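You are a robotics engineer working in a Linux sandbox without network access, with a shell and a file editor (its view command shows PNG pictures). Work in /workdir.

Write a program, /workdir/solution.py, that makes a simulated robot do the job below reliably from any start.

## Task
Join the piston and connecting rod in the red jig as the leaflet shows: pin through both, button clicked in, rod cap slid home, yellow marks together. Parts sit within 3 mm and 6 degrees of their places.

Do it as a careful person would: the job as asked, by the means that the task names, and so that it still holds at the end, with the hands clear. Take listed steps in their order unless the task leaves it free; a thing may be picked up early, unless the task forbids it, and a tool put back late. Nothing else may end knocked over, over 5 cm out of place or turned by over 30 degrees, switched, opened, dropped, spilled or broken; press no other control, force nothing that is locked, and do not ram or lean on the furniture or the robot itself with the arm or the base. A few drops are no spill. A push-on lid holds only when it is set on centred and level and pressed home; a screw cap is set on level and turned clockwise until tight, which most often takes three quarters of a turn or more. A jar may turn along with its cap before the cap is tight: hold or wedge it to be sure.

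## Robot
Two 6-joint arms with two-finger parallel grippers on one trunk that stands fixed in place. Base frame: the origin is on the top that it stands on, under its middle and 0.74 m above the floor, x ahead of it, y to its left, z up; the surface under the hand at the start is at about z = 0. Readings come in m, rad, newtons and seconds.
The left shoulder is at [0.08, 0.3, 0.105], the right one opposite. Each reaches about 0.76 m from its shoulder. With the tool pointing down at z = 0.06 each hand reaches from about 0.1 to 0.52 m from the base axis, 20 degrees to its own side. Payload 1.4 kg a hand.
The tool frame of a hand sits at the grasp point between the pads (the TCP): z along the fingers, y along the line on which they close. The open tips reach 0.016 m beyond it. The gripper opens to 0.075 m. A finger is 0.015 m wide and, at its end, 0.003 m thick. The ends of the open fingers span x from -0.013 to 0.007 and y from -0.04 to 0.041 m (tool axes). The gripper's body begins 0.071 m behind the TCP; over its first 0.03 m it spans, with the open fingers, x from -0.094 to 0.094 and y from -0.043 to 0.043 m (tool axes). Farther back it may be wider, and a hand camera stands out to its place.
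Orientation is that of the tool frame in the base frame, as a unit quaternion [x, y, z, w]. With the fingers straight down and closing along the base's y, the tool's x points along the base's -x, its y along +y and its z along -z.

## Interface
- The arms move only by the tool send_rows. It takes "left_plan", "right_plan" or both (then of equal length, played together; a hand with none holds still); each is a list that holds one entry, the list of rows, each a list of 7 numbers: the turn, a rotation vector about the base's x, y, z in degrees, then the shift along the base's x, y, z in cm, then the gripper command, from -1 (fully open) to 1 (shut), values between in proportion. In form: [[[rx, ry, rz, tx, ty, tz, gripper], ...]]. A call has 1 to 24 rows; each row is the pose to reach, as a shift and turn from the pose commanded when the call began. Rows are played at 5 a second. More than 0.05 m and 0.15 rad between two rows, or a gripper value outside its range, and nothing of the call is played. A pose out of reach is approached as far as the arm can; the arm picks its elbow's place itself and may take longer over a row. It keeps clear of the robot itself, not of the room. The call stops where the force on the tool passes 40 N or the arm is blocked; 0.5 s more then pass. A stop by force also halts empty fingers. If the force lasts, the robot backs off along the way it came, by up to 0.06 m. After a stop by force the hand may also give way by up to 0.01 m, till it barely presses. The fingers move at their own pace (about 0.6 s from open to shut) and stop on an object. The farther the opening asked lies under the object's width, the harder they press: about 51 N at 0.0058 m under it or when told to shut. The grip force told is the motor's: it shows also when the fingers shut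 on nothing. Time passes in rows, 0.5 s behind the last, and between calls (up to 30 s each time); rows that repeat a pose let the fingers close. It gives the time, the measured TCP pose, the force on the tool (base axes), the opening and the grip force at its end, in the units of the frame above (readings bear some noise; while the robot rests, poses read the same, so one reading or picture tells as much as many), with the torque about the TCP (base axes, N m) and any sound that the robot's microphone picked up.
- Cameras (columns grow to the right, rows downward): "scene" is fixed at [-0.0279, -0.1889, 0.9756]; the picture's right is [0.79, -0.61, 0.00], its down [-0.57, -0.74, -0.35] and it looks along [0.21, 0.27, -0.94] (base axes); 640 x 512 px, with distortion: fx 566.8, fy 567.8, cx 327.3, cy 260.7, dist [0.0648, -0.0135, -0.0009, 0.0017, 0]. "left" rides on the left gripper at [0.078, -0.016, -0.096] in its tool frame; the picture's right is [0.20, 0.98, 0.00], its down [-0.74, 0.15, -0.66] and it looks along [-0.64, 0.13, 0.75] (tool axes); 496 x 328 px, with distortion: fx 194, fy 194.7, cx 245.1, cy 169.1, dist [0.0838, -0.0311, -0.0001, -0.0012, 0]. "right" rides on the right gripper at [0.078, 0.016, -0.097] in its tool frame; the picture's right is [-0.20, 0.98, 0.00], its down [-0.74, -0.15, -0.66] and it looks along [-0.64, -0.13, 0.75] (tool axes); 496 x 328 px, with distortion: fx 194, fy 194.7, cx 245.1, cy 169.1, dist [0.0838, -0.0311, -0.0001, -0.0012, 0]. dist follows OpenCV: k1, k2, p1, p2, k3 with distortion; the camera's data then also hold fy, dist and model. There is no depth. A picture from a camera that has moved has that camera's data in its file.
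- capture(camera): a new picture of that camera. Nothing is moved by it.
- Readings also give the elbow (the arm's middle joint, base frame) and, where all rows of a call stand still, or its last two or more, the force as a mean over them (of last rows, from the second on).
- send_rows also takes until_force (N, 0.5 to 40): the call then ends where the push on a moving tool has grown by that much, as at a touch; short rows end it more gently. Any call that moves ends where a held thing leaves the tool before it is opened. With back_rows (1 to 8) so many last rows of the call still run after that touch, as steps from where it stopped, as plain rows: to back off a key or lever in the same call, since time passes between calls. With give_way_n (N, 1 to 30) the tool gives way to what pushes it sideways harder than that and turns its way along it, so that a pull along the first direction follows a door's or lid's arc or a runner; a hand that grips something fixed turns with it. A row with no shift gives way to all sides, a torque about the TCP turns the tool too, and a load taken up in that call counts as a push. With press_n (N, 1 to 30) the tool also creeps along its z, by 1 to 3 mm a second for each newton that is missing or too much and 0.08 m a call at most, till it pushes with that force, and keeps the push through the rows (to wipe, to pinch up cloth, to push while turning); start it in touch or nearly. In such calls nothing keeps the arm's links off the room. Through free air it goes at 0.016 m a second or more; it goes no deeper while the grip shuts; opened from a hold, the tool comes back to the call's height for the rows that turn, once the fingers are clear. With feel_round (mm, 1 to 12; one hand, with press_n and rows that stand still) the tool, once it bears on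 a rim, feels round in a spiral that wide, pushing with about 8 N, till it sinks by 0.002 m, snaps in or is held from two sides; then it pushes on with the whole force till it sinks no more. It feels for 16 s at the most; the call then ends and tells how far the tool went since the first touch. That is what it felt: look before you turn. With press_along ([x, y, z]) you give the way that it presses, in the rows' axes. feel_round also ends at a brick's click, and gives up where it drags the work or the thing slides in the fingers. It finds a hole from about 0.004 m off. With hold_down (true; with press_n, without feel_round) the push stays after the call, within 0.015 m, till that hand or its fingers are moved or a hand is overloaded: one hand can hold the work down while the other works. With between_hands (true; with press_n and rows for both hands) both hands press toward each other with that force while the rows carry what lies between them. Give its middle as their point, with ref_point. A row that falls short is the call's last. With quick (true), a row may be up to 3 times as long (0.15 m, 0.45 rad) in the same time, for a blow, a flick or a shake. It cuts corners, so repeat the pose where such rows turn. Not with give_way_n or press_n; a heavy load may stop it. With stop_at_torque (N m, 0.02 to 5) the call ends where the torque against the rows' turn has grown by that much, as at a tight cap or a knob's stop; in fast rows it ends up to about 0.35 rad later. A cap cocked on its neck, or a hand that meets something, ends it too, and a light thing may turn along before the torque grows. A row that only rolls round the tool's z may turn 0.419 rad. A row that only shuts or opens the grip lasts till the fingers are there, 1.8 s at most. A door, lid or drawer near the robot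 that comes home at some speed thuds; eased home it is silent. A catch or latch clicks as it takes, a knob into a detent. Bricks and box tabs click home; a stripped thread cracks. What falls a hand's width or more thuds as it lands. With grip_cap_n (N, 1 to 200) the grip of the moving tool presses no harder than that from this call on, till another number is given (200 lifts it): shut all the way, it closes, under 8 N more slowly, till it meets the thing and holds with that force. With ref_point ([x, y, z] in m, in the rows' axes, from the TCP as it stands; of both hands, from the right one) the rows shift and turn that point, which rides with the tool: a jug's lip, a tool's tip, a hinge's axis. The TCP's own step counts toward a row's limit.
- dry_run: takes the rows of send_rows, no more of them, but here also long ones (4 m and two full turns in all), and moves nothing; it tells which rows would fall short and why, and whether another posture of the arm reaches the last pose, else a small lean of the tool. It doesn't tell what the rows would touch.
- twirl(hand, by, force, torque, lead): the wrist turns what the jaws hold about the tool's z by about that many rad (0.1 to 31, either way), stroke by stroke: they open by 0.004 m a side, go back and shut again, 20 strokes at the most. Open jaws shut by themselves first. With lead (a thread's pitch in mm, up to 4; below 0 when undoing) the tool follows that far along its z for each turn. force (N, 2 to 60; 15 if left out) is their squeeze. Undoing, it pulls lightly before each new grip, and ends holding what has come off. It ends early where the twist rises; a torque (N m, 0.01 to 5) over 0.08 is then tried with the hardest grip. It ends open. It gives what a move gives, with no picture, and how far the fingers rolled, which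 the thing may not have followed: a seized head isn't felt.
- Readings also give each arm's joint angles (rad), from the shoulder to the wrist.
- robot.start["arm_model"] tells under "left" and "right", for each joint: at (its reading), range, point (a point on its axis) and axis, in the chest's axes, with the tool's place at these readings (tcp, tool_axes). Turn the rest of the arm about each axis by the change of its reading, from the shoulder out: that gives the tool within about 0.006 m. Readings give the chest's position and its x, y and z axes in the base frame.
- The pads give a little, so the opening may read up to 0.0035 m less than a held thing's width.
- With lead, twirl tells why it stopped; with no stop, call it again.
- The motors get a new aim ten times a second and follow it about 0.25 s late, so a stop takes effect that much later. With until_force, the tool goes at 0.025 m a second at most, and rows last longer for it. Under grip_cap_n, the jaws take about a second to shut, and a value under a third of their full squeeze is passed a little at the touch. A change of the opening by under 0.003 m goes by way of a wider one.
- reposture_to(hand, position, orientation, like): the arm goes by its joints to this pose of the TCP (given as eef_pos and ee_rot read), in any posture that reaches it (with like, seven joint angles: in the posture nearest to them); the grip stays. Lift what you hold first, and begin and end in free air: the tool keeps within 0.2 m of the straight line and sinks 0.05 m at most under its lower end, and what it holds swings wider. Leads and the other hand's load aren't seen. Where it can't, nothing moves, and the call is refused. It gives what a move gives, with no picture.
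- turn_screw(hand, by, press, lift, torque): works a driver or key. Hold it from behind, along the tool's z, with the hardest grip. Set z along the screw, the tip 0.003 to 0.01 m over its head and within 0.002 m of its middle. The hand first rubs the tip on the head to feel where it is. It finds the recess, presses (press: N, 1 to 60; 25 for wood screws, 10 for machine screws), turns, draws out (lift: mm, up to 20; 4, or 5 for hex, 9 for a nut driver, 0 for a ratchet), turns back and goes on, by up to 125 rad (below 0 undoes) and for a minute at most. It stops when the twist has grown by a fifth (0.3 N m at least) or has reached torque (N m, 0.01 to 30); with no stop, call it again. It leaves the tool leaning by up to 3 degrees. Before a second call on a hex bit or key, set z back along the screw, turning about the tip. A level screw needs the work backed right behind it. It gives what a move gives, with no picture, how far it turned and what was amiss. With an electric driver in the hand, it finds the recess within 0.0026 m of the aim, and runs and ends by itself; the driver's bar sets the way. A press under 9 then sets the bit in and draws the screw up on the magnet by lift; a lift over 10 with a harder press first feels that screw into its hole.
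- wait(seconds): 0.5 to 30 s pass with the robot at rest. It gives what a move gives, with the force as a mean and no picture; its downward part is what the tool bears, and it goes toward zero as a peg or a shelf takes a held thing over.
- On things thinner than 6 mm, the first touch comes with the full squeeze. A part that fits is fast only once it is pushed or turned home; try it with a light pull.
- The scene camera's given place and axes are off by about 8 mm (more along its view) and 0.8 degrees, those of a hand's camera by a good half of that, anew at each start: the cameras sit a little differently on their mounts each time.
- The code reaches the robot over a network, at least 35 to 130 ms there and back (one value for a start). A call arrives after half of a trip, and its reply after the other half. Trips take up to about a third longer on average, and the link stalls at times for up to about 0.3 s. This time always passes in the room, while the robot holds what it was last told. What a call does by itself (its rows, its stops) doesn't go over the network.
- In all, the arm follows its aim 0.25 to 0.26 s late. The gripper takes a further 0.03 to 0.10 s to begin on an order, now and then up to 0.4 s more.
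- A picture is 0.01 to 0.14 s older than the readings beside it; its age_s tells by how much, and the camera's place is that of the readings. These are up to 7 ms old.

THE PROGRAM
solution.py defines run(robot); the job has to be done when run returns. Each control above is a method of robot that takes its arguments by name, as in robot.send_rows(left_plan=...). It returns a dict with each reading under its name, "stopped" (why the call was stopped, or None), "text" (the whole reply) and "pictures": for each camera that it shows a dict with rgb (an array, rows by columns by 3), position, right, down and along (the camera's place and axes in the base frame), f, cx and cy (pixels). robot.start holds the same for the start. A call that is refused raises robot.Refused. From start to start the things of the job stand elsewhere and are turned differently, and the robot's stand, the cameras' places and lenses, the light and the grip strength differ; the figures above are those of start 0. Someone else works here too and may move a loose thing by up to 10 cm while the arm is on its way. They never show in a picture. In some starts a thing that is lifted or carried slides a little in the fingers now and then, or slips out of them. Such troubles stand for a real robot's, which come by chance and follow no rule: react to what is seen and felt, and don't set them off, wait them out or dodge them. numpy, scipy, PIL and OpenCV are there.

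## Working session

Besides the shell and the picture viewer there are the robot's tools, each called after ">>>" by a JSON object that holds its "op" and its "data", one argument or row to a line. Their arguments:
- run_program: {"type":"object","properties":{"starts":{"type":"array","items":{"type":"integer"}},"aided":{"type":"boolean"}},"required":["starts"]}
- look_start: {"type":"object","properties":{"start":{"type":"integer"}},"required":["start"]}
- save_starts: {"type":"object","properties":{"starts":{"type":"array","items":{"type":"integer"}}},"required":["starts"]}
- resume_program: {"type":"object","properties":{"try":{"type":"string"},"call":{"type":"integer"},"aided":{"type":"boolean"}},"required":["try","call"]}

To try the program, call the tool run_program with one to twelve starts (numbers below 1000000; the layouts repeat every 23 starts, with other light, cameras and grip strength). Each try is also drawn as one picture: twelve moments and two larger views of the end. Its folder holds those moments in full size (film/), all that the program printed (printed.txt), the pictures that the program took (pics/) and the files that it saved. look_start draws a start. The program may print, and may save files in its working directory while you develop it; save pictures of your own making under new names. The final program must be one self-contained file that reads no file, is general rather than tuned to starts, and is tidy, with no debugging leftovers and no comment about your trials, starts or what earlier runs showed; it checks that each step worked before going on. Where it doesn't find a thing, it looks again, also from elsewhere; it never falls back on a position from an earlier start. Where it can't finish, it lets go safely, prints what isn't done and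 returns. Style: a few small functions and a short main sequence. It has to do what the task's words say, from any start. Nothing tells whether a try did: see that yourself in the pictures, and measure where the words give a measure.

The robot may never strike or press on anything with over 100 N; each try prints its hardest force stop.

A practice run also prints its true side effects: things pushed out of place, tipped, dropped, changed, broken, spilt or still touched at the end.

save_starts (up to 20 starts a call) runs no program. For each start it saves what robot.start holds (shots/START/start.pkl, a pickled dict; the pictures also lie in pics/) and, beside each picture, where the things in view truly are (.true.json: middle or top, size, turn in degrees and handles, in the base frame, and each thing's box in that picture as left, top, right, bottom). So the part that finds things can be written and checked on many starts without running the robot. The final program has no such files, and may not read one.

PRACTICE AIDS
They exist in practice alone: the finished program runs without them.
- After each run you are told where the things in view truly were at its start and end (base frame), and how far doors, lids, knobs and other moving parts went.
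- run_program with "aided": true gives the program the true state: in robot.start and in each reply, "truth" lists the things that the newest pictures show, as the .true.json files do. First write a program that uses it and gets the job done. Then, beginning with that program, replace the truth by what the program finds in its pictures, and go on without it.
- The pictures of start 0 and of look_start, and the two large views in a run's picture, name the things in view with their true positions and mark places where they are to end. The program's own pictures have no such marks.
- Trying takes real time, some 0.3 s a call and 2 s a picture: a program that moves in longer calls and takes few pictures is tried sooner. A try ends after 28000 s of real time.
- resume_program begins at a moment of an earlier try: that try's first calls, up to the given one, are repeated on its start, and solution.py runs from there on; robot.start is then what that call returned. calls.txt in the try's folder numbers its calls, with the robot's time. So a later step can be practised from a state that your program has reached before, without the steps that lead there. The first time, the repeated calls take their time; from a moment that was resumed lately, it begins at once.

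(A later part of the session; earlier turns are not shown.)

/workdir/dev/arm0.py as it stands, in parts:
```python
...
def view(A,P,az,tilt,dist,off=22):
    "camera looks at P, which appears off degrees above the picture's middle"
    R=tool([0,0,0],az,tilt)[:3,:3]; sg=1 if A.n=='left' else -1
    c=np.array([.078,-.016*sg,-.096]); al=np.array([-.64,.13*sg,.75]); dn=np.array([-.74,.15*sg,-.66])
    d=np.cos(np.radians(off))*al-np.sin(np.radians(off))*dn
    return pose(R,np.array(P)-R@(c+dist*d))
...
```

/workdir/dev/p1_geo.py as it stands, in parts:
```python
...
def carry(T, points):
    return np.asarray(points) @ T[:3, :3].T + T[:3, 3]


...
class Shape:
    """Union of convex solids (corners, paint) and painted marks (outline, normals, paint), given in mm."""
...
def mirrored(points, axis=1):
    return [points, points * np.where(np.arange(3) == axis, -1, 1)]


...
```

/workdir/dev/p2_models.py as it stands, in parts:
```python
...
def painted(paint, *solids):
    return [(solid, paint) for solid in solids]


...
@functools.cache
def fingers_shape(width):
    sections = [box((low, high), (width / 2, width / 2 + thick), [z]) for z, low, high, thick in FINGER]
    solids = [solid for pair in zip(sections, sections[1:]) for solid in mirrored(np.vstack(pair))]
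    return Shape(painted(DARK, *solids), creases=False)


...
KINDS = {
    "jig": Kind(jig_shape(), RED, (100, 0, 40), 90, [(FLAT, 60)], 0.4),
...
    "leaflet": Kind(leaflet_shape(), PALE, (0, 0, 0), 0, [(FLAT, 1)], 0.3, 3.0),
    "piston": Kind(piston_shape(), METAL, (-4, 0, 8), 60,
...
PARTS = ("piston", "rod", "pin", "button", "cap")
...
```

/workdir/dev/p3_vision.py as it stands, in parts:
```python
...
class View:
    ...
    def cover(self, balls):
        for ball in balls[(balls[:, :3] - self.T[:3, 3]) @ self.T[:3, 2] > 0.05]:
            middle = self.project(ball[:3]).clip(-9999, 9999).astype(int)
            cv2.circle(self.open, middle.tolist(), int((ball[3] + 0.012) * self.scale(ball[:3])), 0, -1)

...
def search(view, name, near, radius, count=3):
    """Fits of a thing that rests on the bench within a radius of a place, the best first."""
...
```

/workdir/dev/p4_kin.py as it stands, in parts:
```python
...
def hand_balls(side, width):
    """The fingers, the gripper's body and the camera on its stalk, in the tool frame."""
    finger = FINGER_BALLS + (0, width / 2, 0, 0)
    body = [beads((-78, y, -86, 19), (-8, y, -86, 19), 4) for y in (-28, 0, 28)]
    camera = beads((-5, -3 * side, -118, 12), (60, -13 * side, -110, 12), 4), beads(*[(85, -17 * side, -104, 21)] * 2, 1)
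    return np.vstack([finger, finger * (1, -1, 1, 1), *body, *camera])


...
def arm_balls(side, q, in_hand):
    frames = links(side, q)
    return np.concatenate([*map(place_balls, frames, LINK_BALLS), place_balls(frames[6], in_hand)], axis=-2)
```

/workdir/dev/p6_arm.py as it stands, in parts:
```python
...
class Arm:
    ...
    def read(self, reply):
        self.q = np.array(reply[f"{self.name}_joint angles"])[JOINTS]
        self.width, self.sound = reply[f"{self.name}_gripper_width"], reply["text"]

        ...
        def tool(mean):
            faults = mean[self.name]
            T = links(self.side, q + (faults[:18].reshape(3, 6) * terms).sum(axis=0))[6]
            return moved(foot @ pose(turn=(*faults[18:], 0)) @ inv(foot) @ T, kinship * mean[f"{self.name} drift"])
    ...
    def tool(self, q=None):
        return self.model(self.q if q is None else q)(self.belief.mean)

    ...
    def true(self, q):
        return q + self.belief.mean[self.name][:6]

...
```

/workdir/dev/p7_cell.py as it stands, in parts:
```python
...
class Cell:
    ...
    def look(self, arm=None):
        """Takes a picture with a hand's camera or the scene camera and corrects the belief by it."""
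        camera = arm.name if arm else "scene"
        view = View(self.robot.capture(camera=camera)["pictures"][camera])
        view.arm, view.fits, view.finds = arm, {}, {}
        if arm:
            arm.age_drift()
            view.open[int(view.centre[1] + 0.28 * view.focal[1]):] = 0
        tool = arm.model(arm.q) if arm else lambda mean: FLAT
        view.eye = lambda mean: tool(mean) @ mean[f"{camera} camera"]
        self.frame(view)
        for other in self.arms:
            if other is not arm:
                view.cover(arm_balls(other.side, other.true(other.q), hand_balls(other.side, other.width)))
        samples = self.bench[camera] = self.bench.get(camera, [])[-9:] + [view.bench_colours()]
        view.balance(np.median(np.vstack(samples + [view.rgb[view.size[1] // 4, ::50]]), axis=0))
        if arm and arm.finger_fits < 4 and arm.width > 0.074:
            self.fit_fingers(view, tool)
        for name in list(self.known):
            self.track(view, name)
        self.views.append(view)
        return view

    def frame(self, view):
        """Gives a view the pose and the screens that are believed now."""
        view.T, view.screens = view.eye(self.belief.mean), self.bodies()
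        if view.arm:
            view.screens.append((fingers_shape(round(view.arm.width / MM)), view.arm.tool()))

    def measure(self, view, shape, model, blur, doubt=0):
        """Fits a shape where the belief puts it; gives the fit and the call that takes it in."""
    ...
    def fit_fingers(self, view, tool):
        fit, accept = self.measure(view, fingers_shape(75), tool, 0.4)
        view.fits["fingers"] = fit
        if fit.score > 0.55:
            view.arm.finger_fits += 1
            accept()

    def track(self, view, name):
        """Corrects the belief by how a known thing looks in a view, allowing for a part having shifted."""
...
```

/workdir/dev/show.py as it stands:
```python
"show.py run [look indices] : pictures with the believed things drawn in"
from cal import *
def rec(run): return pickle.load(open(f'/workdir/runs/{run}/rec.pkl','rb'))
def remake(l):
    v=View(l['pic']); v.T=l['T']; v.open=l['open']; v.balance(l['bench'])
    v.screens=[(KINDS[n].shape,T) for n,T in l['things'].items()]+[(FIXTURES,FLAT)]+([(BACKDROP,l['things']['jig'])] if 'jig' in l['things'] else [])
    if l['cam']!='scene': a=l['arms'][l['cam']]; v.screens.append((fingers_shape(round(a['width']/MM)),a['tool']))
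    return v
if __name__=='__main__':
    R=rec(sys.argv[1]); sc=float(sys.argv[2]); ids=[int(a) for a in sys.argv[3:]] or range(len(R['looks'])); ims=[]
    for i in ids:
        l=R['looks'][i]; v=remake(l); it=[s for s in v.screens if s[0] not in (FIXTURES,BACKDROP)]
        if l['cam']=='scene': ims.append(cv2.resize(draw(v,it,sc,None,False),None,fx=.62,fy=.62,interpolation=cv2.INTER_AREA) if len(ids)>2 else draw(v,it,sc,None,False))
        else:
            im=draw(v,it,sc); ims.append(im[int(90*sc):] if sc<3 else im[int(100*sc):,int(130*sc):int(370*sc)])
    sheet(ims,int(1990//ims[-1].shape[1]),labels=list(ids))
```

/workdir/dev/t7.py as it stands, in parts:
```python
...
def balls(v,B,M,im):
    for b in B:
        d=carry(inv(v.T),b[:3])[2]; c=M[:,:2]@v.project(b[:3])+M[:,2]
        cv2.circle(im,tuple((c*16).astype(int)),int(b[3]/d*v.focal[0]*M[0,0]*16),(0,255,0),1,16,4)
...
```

View /workdir/v/a.png

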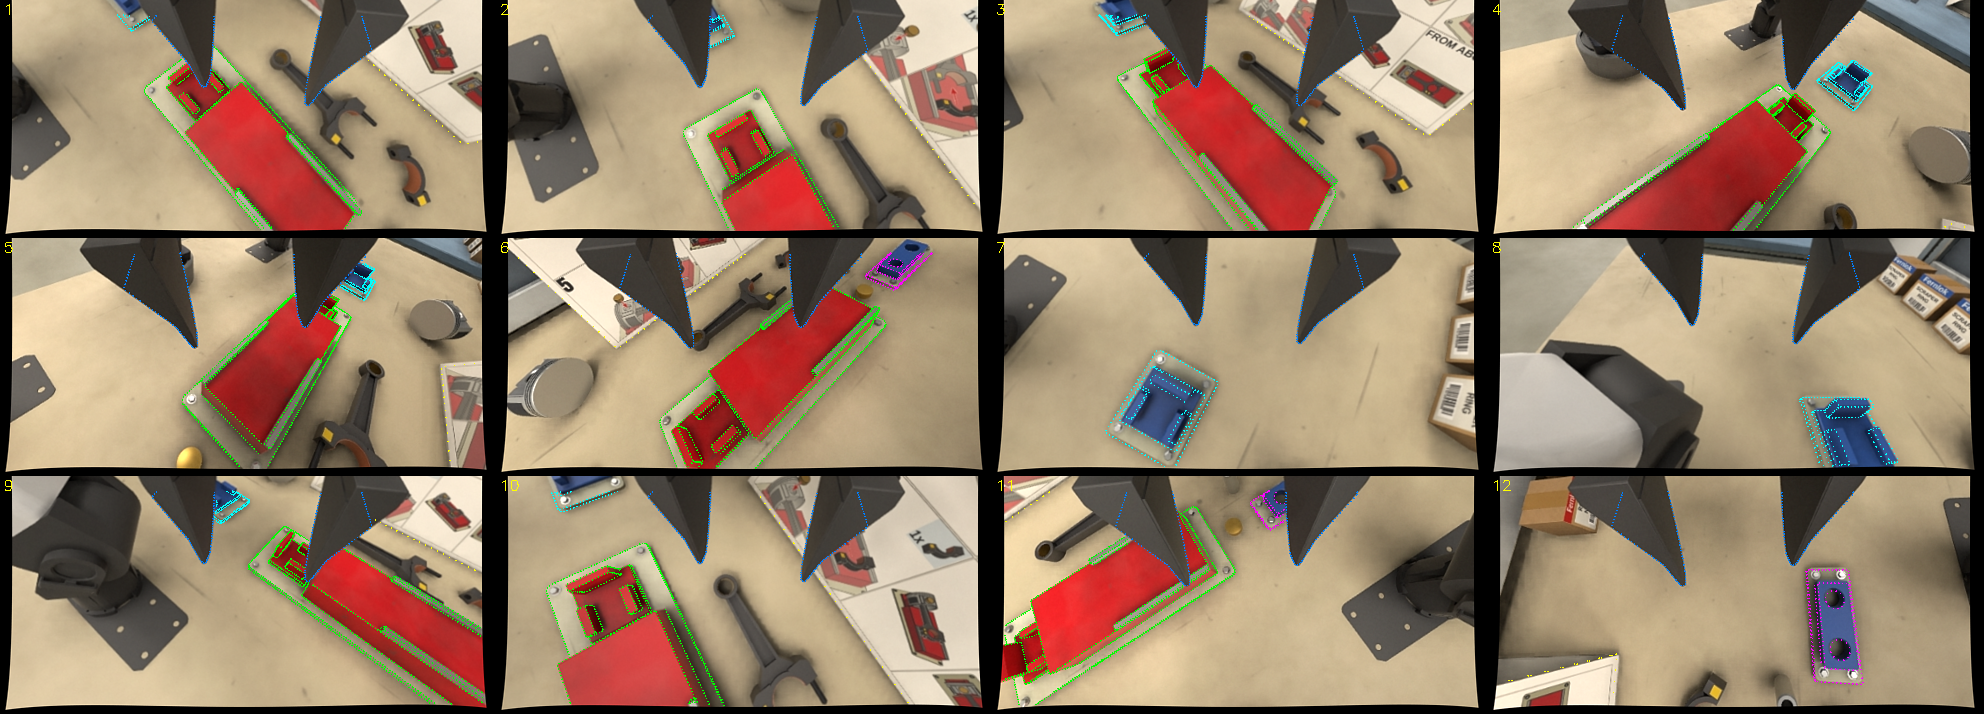

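```bash
cd /workdir/dev; python - <<'E'
s=open('p7_cell.py').read()
s=s.replace('''            if other is not arm:
                view.cover(arm_balls(other.side, other.true(other.q), hand_balls(other.side, other.width)))
''','''            balls = arm_balls(other.side, other.true(other.q), hand_balls(other.side, other.width))
            view.cover(balls[:10] if other is arm else balls)
''').replace("(fingers_shape(round(view.arm.width / MM)), view.arm.tool())","(fingers_shape(round(view.arm.width / MM), True), view.arm.tool())")
s=s.replace('''        fit, accept = self.measure(view, fingers_shape(75), tool, 0.4)
''','''        view.screens.pop()
        fit, accept = self.measure(view, fingers_shape(75, False), tool, 0.4)
''').replace('''            view.arm.finger_fits += 1
            accept()
''','''            view.arm.finger_fits += 1
            accept()
        self.frame(view)
''')
open('p7_cell.py','w').write(s)
s=open('p2_models.py').read()
s=s.replace("def fingers_shape(width):","def fingers_shape(width, with_roots):").replace('''    return Shape(painted(DARK, *solids), creases=False)''','''    root = np.vstack([sections[2], box((-70, 14), (width / 2, width / 2 + 30), (-50, -70))])
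    return Shape(painted(DARK, *solids, *mirrored(root) * with_roots), creases=False)''')
open('p2_models.py','w').write(s)
s=open('show.py').read()
open('show.py','w').write(s.replace("round(a['width']/MM))","round(a['width']/MM),True)"))
E
cat > t10.py <<'E'
from show import *
NAMES={'piston':'piston','rod':'connecting rod','pin':'gudgeon pin','button':'pin button','cap':'rod cap'}
def tru(l,n):
    t=l['truth']; t=t['things'] if isinstance(t,dict) else t
    return next((x for x in t or [] if x['name']==NAMES[n]),None)
if __name__=='__main__':
  for run in sys.argv[1:]:
    R=rec(run)
    E=np.array([(m['goal']-m['q'])*m['heading'] for m in R['moves']])*1000; print('short mrad',E.mean(0),E.std(0)); print(R['moves'][-1]['friction']*1000,R['moves'][-1]['bias']*1000)
    print({k:(v*1000).round() for k,v in R['looks'][-1]['mean'].items() if k in('left','right')})
    J=R['looks'][-1]['things']; print({n:(carry(inv(J['jig']),T[:3,3])*1000).round() for n,T in J.items()},J['jig'][:3,3])
    for i,l in enumerate(R['looks']):
        if 'jig' not in l['things']: continue
        v=remake(l); out=f"{i:2d} {l['cam'][0]} "; t0=time.time()
        for n in PARTS:
            F=search(v,n,carry(l['things']['jig'],[.07,0,0]),.55); t=tru(l,n)
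            out+=f'| {n[:3]}'+('* ' if t else '  ')
            for f in F[:2]:
                e=np.linalg.norm(carry(f.T,KINDS[n].shape.middle)-t['centre'])*1000 if t else 999
                if f.merit>.28 or e<15: out+=f"{f.merit:.2f}/{f.shown:.1f}"+(f"e{e:.0f} " if e<40 else 'X ')
        print(out,f'{time.time()-t0:.0f}s')
E
python t10.py 013_start12 013_start9
```

```text
short mrad [-1.447 -1.075 -1.651 -1.972 -1.668 -3.003] [ 4.825  7.91   6.085  3.858 10.364  6.655]
[ 3.505 16.243 14.991 19.071 17.465 10.162] [ 1.598  6.348  0.617 -1.518  0.362  1.136]
{'left': array([-19.,  -9.,   0.,  19., -13., -19.,   0.,  36.,   6., 126., 108.,  51.,  -3.,  -2.,  -1.,  -2.,  -2.,  -2.,   6.,  -6.]), 'right': array([ 17.,  -5.,   4., -19.,   5.,  11.,   0.,  26.,   5., 121., 108.,  46.,  -3.,  -2.,  -2.,  -2.,  -2.,  -2.,  -2.,  -8.])}
{'jig': array([0., 0., 0.]), 'cradle': array([-219.,   24.,   -0.]), 'sockets': array([357., -11.,  -0.]), 'leaflet': array([102., 238.,   0.])} [0.253 0.111 0.001]
 1 l | pis* | rod* 0.63/0.9e3 | pin* | but* 0.37/1.0X 0.36/1.0X | cap* 0.66/1.0e5  4s
 2 l | pis* | rod* | pin* 0.38/1.0X 0.31/1.0X | but* 0.39/1.0X | cap*  2s
 3 l | pis* | rod* 0.66/0.9e3 | pin* 0.34/1.0X 0.28/1.0X | but* 0.42/1.0X 0.36/1.0X | cap* 0.77/1.0e2 0.28/1.0X  4s
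 4 r | pis* | rod* | pin* | but* 0.34/0.7X | cap*  3s
 5 r | pis* | rod* 0.53/0.8e3 0.53/0.8e3 | pin* 0.31/1.0X | but* 0.75/0.6e4 0.41/1.0X | cap*  5s
 6 r | pis* 0.55/0.9e4 | rod* 0.67/0.9e3 | pin* 0.48/0.8X 0.38/1.0X | but* 0.78/1.0e4 0.40/1.0X | cap*  5s
 7 l | pis* | rod* | pin* 0.37/0.4X 0.36/0.2X | but* | cap*  2s
 8 l | pis* | rod* | pin* 0.36/0.5X | but* | cap*  2s
 9 l | pis* | rod* 0.52/0.6e4 | pin* 0.42/1.0X 0.40/0.5X | but* 0.39/0.6X | cap*  3s
10 l | pis* | rod* | pin* 0.36/1.0X | but* | cap*  2s
11 r | pis* | rod* | pin* 0.38/0.7X 0.33/0.9X | but* 0.77/1.0e4 0.39/1.0X | cap*  4s
12 r | pis* | rod* | pin* 0.35/1.0X 0.30/0.8X | but* 0.39/1.0X | cap* 0.43/0.5e4  3s
13 l | pis* | rod* | pin* 0.30/0.8X | but* | cap*  1s
14 s | pis* 0.41/1.0e7 | rod* 0.64/1.0e5 | pin* 0.43/1.0X 0.41/1.0X | but* 0.57/1.0e3 0.48/1.0X | cap* 0.55/1.0e4  5s
short mrad [-0.102 -1.193 -1.663 -3.298 -2.053 -2.135] [ 4.018 10.786  9.762 10.108  9.189  6.933]
[ 6.699 22.874 18.189 20.752 16.728 10.184] [ 0.888  1.357  1.02  -3.845 -1.324  2.679]
{'left': array([ 20., -10.,  22.,  14.,  -3.,  23.,   0.,  15.,   7., 111., 111.,  49.,  -3.,  -2.,  -1.,  -1.,  -2.,  -2.,  -1.,  -2.]), 'right': array([-26.,  -5.,  21.,  66.,   2.,  37.,   0.,  20.,  12., 118.,  96.,  41.,  -4.,  -2.,  -2.,  -1.,   0.,  -2.,   2.,  -7.])}
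{'jig': array([0., 0., 0.]), 'cradle': array([-220.,   27.,   -0.]), 'leaflet': array([ 41., 218.,   0.]), 'sockets': array([356., -10.,   0.])} [ 0.228 -0.099  0.   ]
 1 l | pis* | rod* 0.37/0.9e8 0.37/0.9e8 | pin* 0.39/1.0X 0.38/1.0X | but* 0.67/1.0e13 0.35/1.0X | cap*  5s
 2 l | pis* | rod* 0.68/1.0e10 | pin* 0.45/1.0X 0.41/1.0X | but* 0.42/1.0X 0.38/1.0X | cap* 0.28/0.9X  5s
 3 l | pis* | rod* 0.58/0.7e10 0.57/0.7e10 | pin* 0.48/0.9X 0.34/1.0X | but* 0.78/1.0e13 0.34/1.0X | cap*  5s
 4 r | pis* | rod* | pin* 0.29/0.6X | but* 0.68/1.0e10 | cap*  4s
 5 r | pis* | rod* | pin* 0.40/1.0X 0.32/1.0X | but* 0.38/1.0X | cap* 0.65/1.0e12  3s
 6 r | pis* | rod* | pin* 0.36/0.7X | but* 0.63/0.9e14 0.35/1.0X | cap*  4s
 7 r | pis* 0.32/1.0e10 | rod* 0.36/0.4e13 | pin* | but* 0.40/1.0X | cap*  2s
 8 l | pis* | rod* | pin* | but* | cap*  1s
 9 r | pis* | rod* | pin* 0.40/1.0X | but* 0.69/0.7e25 | cap* 0.33/0.6X  4s
10 r | pis* | rod* | pin* | but* 0.67/1.0e16 | cap*  3s
11 r | pis* | rod* | pin* 0.47/0.9e24 0.34/0.7X | but* | cap*  2s
12 r | pis* | rod* | pin* 0.30/1.0X 0.28/1.0X | but* 0.40/1.0X | cap* 0.54/1.0e23  3s
13 r | pis* | rod* | pin* | but* | cap*  0s
14 s | pis* 0.55/1.0e11 0.32/0.5X | rod* 0.74/1.0e15 | pin* 0.52/1.0X 0.47/1.0X | but* 0.79/1.0e19 0.59/1.0X | cap* 0.63/1.0e24 0.35/1.0X  5s
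```

```bash
cd /workdir; ls -la . dev runs; wc -l dev/*.py
```

```text
.:
total 40
drwxr-xr-x  8 agent agent 4096 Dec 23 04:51 .
drwxr-xr-x 22 root  root  4096 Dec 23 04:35 ..
drwxr-xr-x  3 agent agent 4096 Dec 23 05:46 dev
drwxr-xr-x  2 agent agent 4096 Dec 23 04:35 pics
drwxr-xr-x 15 agent agent 4096 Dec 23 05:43 runs
drwxr-xr-x 31 agent agent 4096 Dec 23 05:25 shots
-rw-r--r--  1 agent agent  449 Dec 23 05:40 solution.py
drwxr-xr-x  3 agent agent 4096 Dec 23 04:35 start0
drwxr-xr-x  2 agent agent 4096 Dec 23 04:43 v

dev:
total 12172
drwxr-xr-x 3 agent agent     4096 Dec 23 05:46 .
drwxr-xr-x 8 agent agent     4096 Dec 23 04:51 ..
drwxr-xr-x 2 agent agent     4096 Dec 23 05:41 __pycache__
-rw-r--r-- 1 agent agent     3507 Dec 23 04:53 arm0.py
-rw-r--r-- 1 agent agent     4230 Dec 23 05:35 cal.py
-rw-r--r-- 1 agent agent      920 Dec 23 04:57 crop.py
-rw-r--r-- 1 agent agent     5143 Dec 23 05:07 jig.pkl
-rw-r--r-- 1 agent agent     1493 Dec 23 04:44 kin.py
-rw-r--r-- 1 agent agent      194 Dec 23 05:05 lib.py
-rw-r--r-- 1 agent agent      989 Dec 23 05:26 m3.py
-rw-r--r-- 1 agent agent     1621 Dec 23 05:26 m4.py
-rw-r--r-- 1 agent agent     1954 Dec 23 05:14 m_fin.py
-rw-r--r-- 1 agent agent     2282 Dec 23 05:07 m_jig.py
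-rw-r--r-- 1 agent agent     2927 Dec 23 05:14 m_parts.py
-rw-r--r-- 1 agent agent     3777 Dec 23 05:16 m_parts2.py
-rw-r--r-- 1 agent agent      861 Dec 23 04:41 mont.py
-rw-r--r-- 1 agent agent     7559 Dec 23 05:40 p1_geo.py
-rw-r--r-- 1 agent agent     7361 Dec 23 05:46 p2_models.py
-rw-r--r-- 1 agent agent    13436 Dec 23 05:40 p3_vision.py
-rw-r--r-- 1 agent agent     4103 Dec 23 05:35 p4_kin.py
-rw-r--r-- 1 agent agent     2181 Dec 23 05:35 p5_belief.py
-rw-r--r-- 1 agent agent     6822 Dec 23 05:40 p6_arm.py
-rw-r--r-- 1 agent agent    11133 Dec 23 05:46 p7_cell.py
-rw-r--r-- 1 agent agent     1782 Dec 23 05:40 p8_find.py
-rw-r--r-- 1 agent agent 12262827 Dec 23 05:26 pis.pkl
-rw-r--r-- 1 agent agent     1437 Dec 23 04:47 plot.py
-rw-r--r-- 1 agent agent     2164 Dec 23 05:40 rec.py
-rw-r--r-- 1 agent agent      747 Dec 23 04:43 sheet.py
-rw-r--r-- 1 agent agent     1155 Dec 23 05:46 show.py
-rw-r--r-- 1 agent agent      944 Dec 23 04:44 t1.py
-rw-r--r-- 1 agent agent     1321 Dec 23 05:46 t10.py
-rw-r--r-- 1 agent agent      801 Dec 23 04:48 t2.py
-rw-r--r-- 1 agent agent      914 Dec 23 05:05 t3.py
-rw-r--r-- 1 agent agent     1933 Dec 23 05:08 t4.py
-rw-r--r-- 1 agent agent      511 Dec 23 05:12 t5.py
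-rw-r--r-- 1 agent agent     1594 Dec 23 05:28 t6.py
-rw-r--r-- 1 agent agent      782 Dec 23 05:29 t7.py
-rw-r--r-- 1 agent agent     1395 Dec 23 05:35 t8.py
-rw-r--r-- 1 agent agent      834 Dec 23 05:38 t9.py

runs:
total 60
drwxr-xr-x 15 agent agent 4096 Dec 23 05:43 .
drwxr-xr-x  8 agent agent 4096 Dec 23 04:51 ..
drwxr-xr-x  3 agent agent 4096 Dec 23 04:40 002_start1
drwxr-xr-x  4 agent agent 4096 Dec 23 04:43 004_start12
drwxr-xr-x  4 agent agent 4096 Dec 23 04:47 005_start12
drwxr-xr-x  4 agent agent 4096 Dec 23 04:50 006_start12
drwxr-xr-x  4 agent agent 4096 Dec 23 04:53 007_start12
drwxr-xr-x  4 agent agent 4096 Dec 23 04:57 008_start12
drwxr-xr-x  4 agent agent 4096 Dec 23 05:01 009_start1
drwxr-xr-x  4 agent agent 4096 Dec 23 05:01 009_start5
drwxr-xr-x  4 agent agent 4096 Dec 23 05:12 010_start12
drwxr-xr-x  4 agent agent 4096 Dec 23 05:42 012_start12
drwxr-xr-x  4 agent agent 4096 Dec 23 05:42 012_start9
drwxr-xr-x  4 agent agent 4096 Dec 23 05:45 013_start12
drwxr-xr-x  4 agent agent 4096 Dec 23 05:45 013_start9
   64 dev/arm0.py
   74 dev/cal.py
   15 dev/crop.py
   33 dev/kin.py
    3 dev/lib.py
   15 dev/m3.py
   25 dev/m4.py
   29 dev/m_fin.py
   38 dev/m_jig.py
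   47 dev/m_parts.py
   55 dev/m_parts2.py
   16 dev/mont.py
  197 dev/p1_geo.py
  138 dev/p2_models.py
  233 dev/p3_vision.py
   84 dev/p4_kin.py
   49 dev/p5_belief.py
  145 dev/p6_arm.py
  214 dev/p7_cell.py
   39 dev/p8_find.py
   23 dev/plot.py
   36 dev/rec.py
   17 dev/sheet.py
   16 dev/show.py
   20 dev/t1.py
   21 dev/t10.py
   16 dev/t2.py
   16 dev/t3.py
   29 dev/t4.py
   10 dev/t5.py
   23 dev/t6.py
   13 dev/t7.py
   21 dev/t8.py
   13 dev/t9.py
 1787 total
```

```bash
cd /workdir/dev; cat p1_geo.py p2_models.py
```

```text
import functools
import itertools

import cv2
import numpy as np
from scipy.spatial import ConvexHull
from scipy.spatial.transform import Rotation

MM = 0.001
DEG = np.pi / 180
X, Y, Z = np.eye(3)
DICE = np.random.default_rng(0)


# ---------------------------------------------------------------- poses

def unit(v):
    v = np.asarray(v, float)
    return v / (np.linalg.norm(v, axis=-1, keepdims=True) + 1e-12)


def pose(place=(0, 0, 0), turn=(0, 0, 0)):
    """4x4 pose from a place and a rotation vector or matrix."""
    T = np.eye(4)
    turn = np.asarray(turn, float)
    T[:3, :3] = turn if turn.ndim == 2 else cv2.Rodrigues(turn)[0]
    T[:3, 3] = place
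    return T


def spin(axis, degrees):
    return pose(turn=unit(axis) * degrees * DEG)


def inv(T):
    return pose(-T[:3, :3].T @ T[:3, 3], T[:3, :3].T)


def carry(T, points):
    return np.asarray(points) @ T[:3, :3].T + T[:3, 3]


def rotvec(R):
    sine = np.array([R[2, 1] - R[1, 2], R[0, 2] - R[2, 0], R[1, 0] - R[0, 1]]) / 2
    size, cosine = np.linalg.norm(sine), (R[0, 0] + R[1, 1] + R[2, 2] - 1) / 2
    if cosine < -0.99:
        return Rotation.from_matrix(R[:3, :3]).as_rotvec()
    return sine * (np.arctan2(size, cosine) / size if size > 1e-9 else 1)


def gap(A, B):
    """Shift and turn, in the outer axes, that lead from pose A to pose B."""
    return np.r_[B[:3, 3] - A[:3, 3], rotvec(B[:3, :3] @ A[:3, :3].T)]


def moved(T, step):
    """Pose T after a shift and a turn about its own origin, in the outer axes."""
    turn = pose(turn=step[3:])[:3, :3] if len(step) > 3 else np.eye(3)
    return pose(T[:3, 3] + step[:3], turn @ T[:3, :3])


def angle(a, b):
    return np.arccos(np.clip(unit(a) @ unit(b), -1, 1)) / DEG


def turns(axis, angles, place=(0, 0, 0)):
    """Stack of poses that lie at a place and are turned about x, y or z."""
    T = np.zeros(np.shape(angles) + (4, 4)) + pose(place)
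    i, j = (axis + 1) % 3, (axis + 2) % 3
    T[..., i, i] = T[..., j, j] = np.cos(angles)
    T[..., j, i] = np.sin(angles)
    T[..., i, j] = -T[..., j, i]
    return T


def spread(shift, turn, axes=np.eye(3)):
    """Covariance of a pose from its doubts along (mm) and about (degrees) some axes."""
    frame = np.kron(np.eye(2), axes[:3, :3])
    sigma = np.r_[np.ones(3) * shift * MM, np.ones(3) * turn * DEG]
    return frame @ np.diag(sigma ** 2) @ frame.T


def swing(origin, T, shift, turn):
    """Covariance of a pose that rides on something that shifts and turns about an origin."""
    M = np.eye(6)
    M[:3, 3:] = np.cross(np.eye(3), T[:3, 3] - origin).T
    return M @ spread(shift, turn) @ M.T


# ---------------------------------------------------------------- shapes

RED, BLUE, BRASS, DARK, STEEL, METAL, PALE, PLAIN = range(8)


class Shape:
    """Union of convex solids (corners, paint) and painted marks (outline, normals, paint), given in mm."""

    def __init__(self, solids, marks=(), step=2.0, creases=True):
        hulls = [ConvexHull(np.asarray(points, float) * MM) for points, _ in solids]
        planes = [np.unique(hull.equations.round(6), axis=0) for hull in hulls]
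        self.planes = np.vstack(planes)
        self.first = np.cumsum([0] + [len(p) for p in planes[:-1]])
        self.points = np.vstack([hull.points for hull in hulls])
        self.middle = (self.points.min(axis=0) + self.points.max(axis=0)) / 2
        self.radius = np.linalg.norm(self.points - self.middle, axis=1).max()
        rows = [self.solid_edges(hull, paint, step * MM) for hull, (_, paint) in zip(hulls, solids)]
        rows += [self.mark_edges(line, normal, paint, step * MM) for line, normal, paint in marks]
        rows = np.vstack(rows)
        self.at, self.along, self.out, self.face_a, self.face_b = np.split(rows[:, :15], 5, axis=1)
        self.sharp, self.painted = (rows[:, 15] > 0) & creases, rows[:, 15] > 1
        self.paint = rows[:, 16].astype(int)

    def distance(self, points):
        """Signed distance from the shape; beside its edges, a little less."""
        heights = points @ self.planes[:, :3].T + self.planes[:, 3]
        return np.maximum.reduceat(heights, self.first, axis=1).min(axis=1)

    def solid_edges(self, hull, paint, step):
        rows = []
        for i, j in np.ndindex(hull.neighbors.shape):
            k = hull.neighbors[i, j]
            a, b = hull.equations[[i, k], :3]
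            if k > i and a @ b < 0.9999:
                p, q = hull.points[np.delete(hull.simplices[i], j)]
                count = max(1, round(np.linalg.norm(q - p) / step))
                rest = [*unit(q - p), *unit(a + b), *a, *b, a @ b < 0.85, paint]
                rows += [[*(p + (q - p) * (n + 0.5) / count), *rest] for n in range(count)]
        rows = np.array(rows)
        at, a, b = rows[:, :3], rows[:, 9:12], rows[:, 12:15]
        solid = [self.distance(at + 0.2 * MM * way) < 0 for way in (a + b, a - b, b - a)]
        crease = solid[0] & (solid[1] != solid[2])
        return rows[crease | ~(solid[0] | solid[1] | solid[2])]

    @staticmethod
    def mark_edges(line, normal, paint, step):
        """The paint lies to the left of the line, seen from outside."""
        line = np.asarray(line, float) * MM
        normal = np.broadcast_to(normal, line.shape)
        rows = []
        for p, q, a, b in zip(line, line[1:], normal, normal[1:]):
            count = max(1, round(np.linalg.norm(q - p) / step))
            face = unit(a + b)
            rest = [*unit(q - p), *unit(np.cross(q - p, face)), *face, *face, 2, paint]
            rows += [[*(p + (q - p) * (n + 0.5) / count), *rest] for n in range(count)]
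        return np.array(rows)

    def hides(self, eye, points, growth=-0.25 * MM):
        """Which of the points lie behind the shape, seen from the eye."""
        hidden = np.linalg.norm(np.cross(unit(points - eye), self.middle - eye), axis=1) < self.radius + 2 * MM
        normals = self.planes[:, :3].astype(np.float32)
        height = (normals @ eye + self.planes[:, 3] - growth).astype(np.float32)
        slope = (points[hidden] - eye).astype(np.float32) @ normals.T
        slope[slope == 0] = 1e-12
        reach = -height / slope
        enter = np.maximum.reduceat(np.where(slope < 0, reach, 0), self.first, axis=1)
        leave = np.minimum.reduceat(np.where(slope > 0, reach, 1), self.first, axis=1)
        hidden[hidden] = (enter < np.minimum(leave, 1)).any(axis=1)
        return hidden


def box(xs, ys, zs):
    return np.array(list(itertools.product(xs, ys, zs)), float)


def arc(radius, start=0, end=360, count=24, middle=(0, 0)):
    turn = np.linspace(start, end, count + 1) * DEG
    return np.c_[np.cos(turn), np.sin(turn)] * radius + middle


def level(outline, z):
    return np.c_[outline, np.full(len(outline), z)]


def prism(outline, *heights):
    return np.vstack([level(outline, z) for z in heights])


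def lathe(*profile, count=24, middle=(0, 0)):
    return np.vstack([level(arc(radius, count=count, middle=middle)[1:], z) for radius, z in profile])


def ring(inner, outer, start, end, heights, count, middle=(0, 0)):
    a, b = arc(inner, start, end, count, middle), arc(outer, start, end, count, middle)
    return [prism(np.vstack([a[i:i + 2], b[i:i + 2]]), *heights) for i in range(count)]


def rectangle(xs, ys):
    return np.array([(xs[i], ys[j]) for i, j in ((0, 0), (1, 0), (1, 1), (0, 1), (0, 0))], float)


def mirrored(points, axis=1):
    return [points, points * np.where(np.arange(3) == axis, -1, 1)]


def on_x(points):
    """Lays a body that was built along z along x."""
    return np.asarray(points)[..., [2, 0, 1]]


# ---------------------------------------------------------------- the things, in mm

def painted(paint, *solids):
    return [(solid, paint) for solid in solids]


def yellow_mark(xs):
    return level(rectangle(xs, (-36.5, -26.1)), 10), Z, BRASS


def jig_shape():
    """x runs from the block's face at the cradle to the far end of the rails."""
    plate = np.vstack([prism(arc(6, a, a + 90, 3, middle), 0, 5.9) for a, middle in
                       ((0, (222.6, 51.7)), (90, (-79.8, 51.7)), (180, (-79.8, -51.7)), (270, (222.6, -51.7)))])
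    return Shape(painted(PLAIN, plate)
                 + painted(STEEL, *mirrored(box((88.4, 208), (40.3, 45.7), (40.3, 46.9))))
                 + painted(RED, box((0, 208), (-45.5, 45.5), (5.9, 40.3)), box((-65.4, -4.3), (-31.6, 31.6), (5.9, 12)),
                           box((-65.7, -58.3), (-19.8, 19.8), (12, 37.6)),
                           *mirrored(box((-40.6, -10.9), (17.3, 25.8), (12, 26.1)))), step=3)


def cradle_shape():
    return Shape(painted(PLAIN, box((-48.5, 48.5), (-41.5, 41.5), (0, 6)))
                 + painted(BLUE, box((-30.5, 30), (-35, 35), (6, 12)), box((-30.5, -22.5), (-21, 21), (12, 40)),
                           *mirrored(box((-8, 21), (22, 32), (12, 20)))), step=4)


def sockets_shape():
    return Shape([(box((-60, 60), (-24, 24), (0, 6)), PLAIN), (box((-43, 43), (-16.5, 16.5), (6, 20.2)), BLUE)],
                 [(level(arc(10, count=12, middle=(x, 0)), 20.2), Z, PLAIN) for x in (-25, 25)], step=4)


def leaflet_shape():
    """x runs along its foot, y away from the reader."""
    return Shape(painted(PALE, np.vstack([box((-210, 210), (0, 3), [0]), box((-210, 210), (135, 138), [265])])), step=12)


def piston_shape():
    """The origin is in the middle of the bore; x points out of the skirt, z out of the open end of the bore."""
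    def band(x, start, end, count):
        line = arc(38.4, start, end, count)
        return on_x(level(line, x)), on_x(level(line / 38.4, 0))

    solids = painted(STEEL, on_x(lathe((38.4, -27.4), (38.4, -15.6), count=36)),
                     *(on_x(wall) for a in (0, 180) for wall in ring(34.9, 38.4, a - 41, a + 41, (-15.6, 22.2), 5)),
                     *mirrored(box((-15.6, 16.2), (-15.8, 15.8), (10.45, 28)), 2),
                     *mirrored(box((-15.6, 15.7), (-29, 29), (21.5, 25.4)), 2))
    solids += painted(BRASS, lathe((11.5, -28), (11.5, -37), count=12))
    marks = [(level(arc(10.25), 28), Z, PLAIN), (*band(-26.2, 360, 0, 36), DARK), (*band(-17.2, 0, 360, 36), DARK)]
    for a in (0, 180):
        sides = band(-8.5, a - 30.4, a + 30.4, 6), band(18.2, a + 30.4, a - 30.4, 6), band(-8.5, a - 30.4, a, 0)
        marks.append((*(np.vstack(rows) for rows in zip(*sides)), DARK))
    return Shape(solids, marks)


def rod_shape():
    """The origin is in the eye; x points to the studs, z out of the marked side."""
    return Shape(painted(DARK, lathe((14.15, -10), (14.15, 10)),
                         prism([(12, -7.45), (12, 7.45), (99.2, 11.4), (99.2, -11.4)], -7, 7),
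                         prism([(99.2, -11.4), (99.2, 11.4), (116.1, 25.1), (116.1, -25.1)], -7, 7),
                         *ring(21, 26.2, 90, 270, (-10, 10), 8, (139.1, 0)),
                         *mirrored(box((117.9, 139.1), (20.8, 37.6), (-10, 10))),
                         *mirrored(on_x(lathe((3.5, 139.1), (3.5, 171), count=12, middle=(30.8, 0))))),
                 [(level(arc(9.9), 10), Z, PLAIN), yellow_mark((127.1, 137.4))])


def cap_shape():
    """The origin is in the split face; x points to the arch, z out of the marked side."""
    holes = [(on_x(level(arc(4.4, count=12, middle=(y, 0)), x)), way * X, PLAIN)
             for y in (-31, 31) for x, way in ((0, -1), (20.5, 1))]
    return Shape(painted(DARK, *ring(21.05, 27, -90, 90, (-9.9, 9.9), 10), *ring(27, 30.8, -54, 54, (-7, 7), 6),
                         *mirrored(box((0, 20.5), (21.1, 38), (-9.9, 9.9)))), holes + [yellow_mark((2, 12.5))], step=1.5)


def pin_shape():
    return Shape(painted(STEEL, lathe((8.15, -24), (9.4, -22.75), (9.4, 22.75), (8.15, 24))),
                 [(level(arc(5.25), 24), Z, DARK), (level(arc(5.25)[::-1], -24), -Z, DARK)], step=1.5)


def button_shape():
    """The stem points down."""
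    return Shape(painted(BRASS, lathe((11.5, -2.5), (11.5, 6.5), (6, 7.3)), lathe((8.25, -7.5), (9.5, -6.25), (9.5, -2.5))),
                 step=1.2)


# A finger's sections in the tool frame: z, least x, most x, thickness.
FINGER = np.array([(16, -3.6, 6.5, 2.6), (9.7, -10, 7.1, 3.8), (-11, -24.8, 8.3, 6.2), (-45, -42, 11.3, 17)])


@functools.cache
def fingers_shape(width, with_roots):
    sections = [box((low, high), (width / 2, width / 2 + thick), [z]) for z, low, high, thick in FINGER]
    solids = [solid for pair in zip(sections, sections[1:]) for solid in mirrored(np.vstack(pair))]
    root = np.vstack([sections[2], box((-70, 14), (width / 2, width / 2 + 30), (-50, -70))])
    return Shape(painted(DARK, *solids, *mirrored(root) * with_roots), creases=False)


def fixtures_shape():
    """The mast with its head and the plates under the arms, in the base frame."""
    return Shape(painted(PLAIN, lathe((52, 0), (52, 50), (36, 55), (36, 100), count=12, middle=(-8, 0)),
                         np.vstack([lathe((26, 90), count=8, middle=(-12, 0)), lathe((30, 640), count=8, middle=(-250, 0))]),
                         box((-330, -170), (-70, 70), (600, 760)), *mirrored(box((22, 98), (198, 402), (0, 8)))), step=200)


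def backdrop_shape():
    """The wall and the cartons along it, from the jig's row."""
    return Shape(painted(PLAIN, box((-1500, 1500), (395, 600), (0, 900)), box((-1500, 1500), (300, 400), (0, 90))), step=2000)


class Kind:
    """A shape, the ways in which it rests on the bench and a blob of paint (place and size, mm) to spot it by."""

    def __init__(self, shape, paint, heart, size, rests, sure=0.45, blur=0.3):
        self.shape, self.paint, self.size, self.sure, self.blur = shape, paint, size * MM, sure, blur
        self.rests = np.array([pose((0, 0, -carry(T, shape.points)[:, 2].min())) @ spin(Z, yaw) @ T
                               for T, yaws in rests for yaw in np.arange(yaws) * 360 / yaws])
        self.hearts = np.array([(*carry(T, np.array(heart) * MM)[:2], 0.88 * carry(T, shape.points)[:, 2].max())
                                for T in self.rests])


FLAT = np.eye(4)
KINDS = {
    "jig": Kind(jig_shape(), RED, (100, 0, 40), 90, [(FLAT, 60)], 0.4),
    "cradle": Kind(cradle_shape(), BLUE, (0, 0, 0), 60, [(FLAT, 1)], 0.25, 1.5),
    "sockets": Kind(sockets_shape(), BLUE, (0, 0, 0), 40, [(FLAT, 1)], 0.25, 1.0),
    "leaflet": Kind(leaflet_shape(), PALE, (0, 0, 0), 0, [(FLAT, 1)], 0.3, 3.0),
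    "piston": Kind(piston_shape(), METAL, (-4, 0, 8), 60,
                   [(spin(X, roll), 18) for roll in (-30, 0, 30, 90, -90)] + [(spin(Y, 90), 12)], 0.4),
    "rod": Kind(rod_shape(), BRASS, (132, -31, 10), 10, [(FLAT, 72)]),
    "pin": Kind(pin_shape(), METAL, (0, 0, 0), 19, [(FLAT, 1), (spin(Y, 90), 18)]),
    "button": Kind(button_shape(), BRASS, (0, 0, 2), 20,
                   [(FLAT, 1), (spin(Y, 180), 1), (spin(Y, 90), 18), (spin(Y, 62), 18)]),
    "cap": Kind(cap_shape(), BRASS, (7, -31, 10), 10, [(FLAT, 36)]),
}
PARTS = ("piston", "rod", "pin", "button", "cap")
FIXTURES, BACKDROP = fixtures_shape(), backdrop_shape()
```

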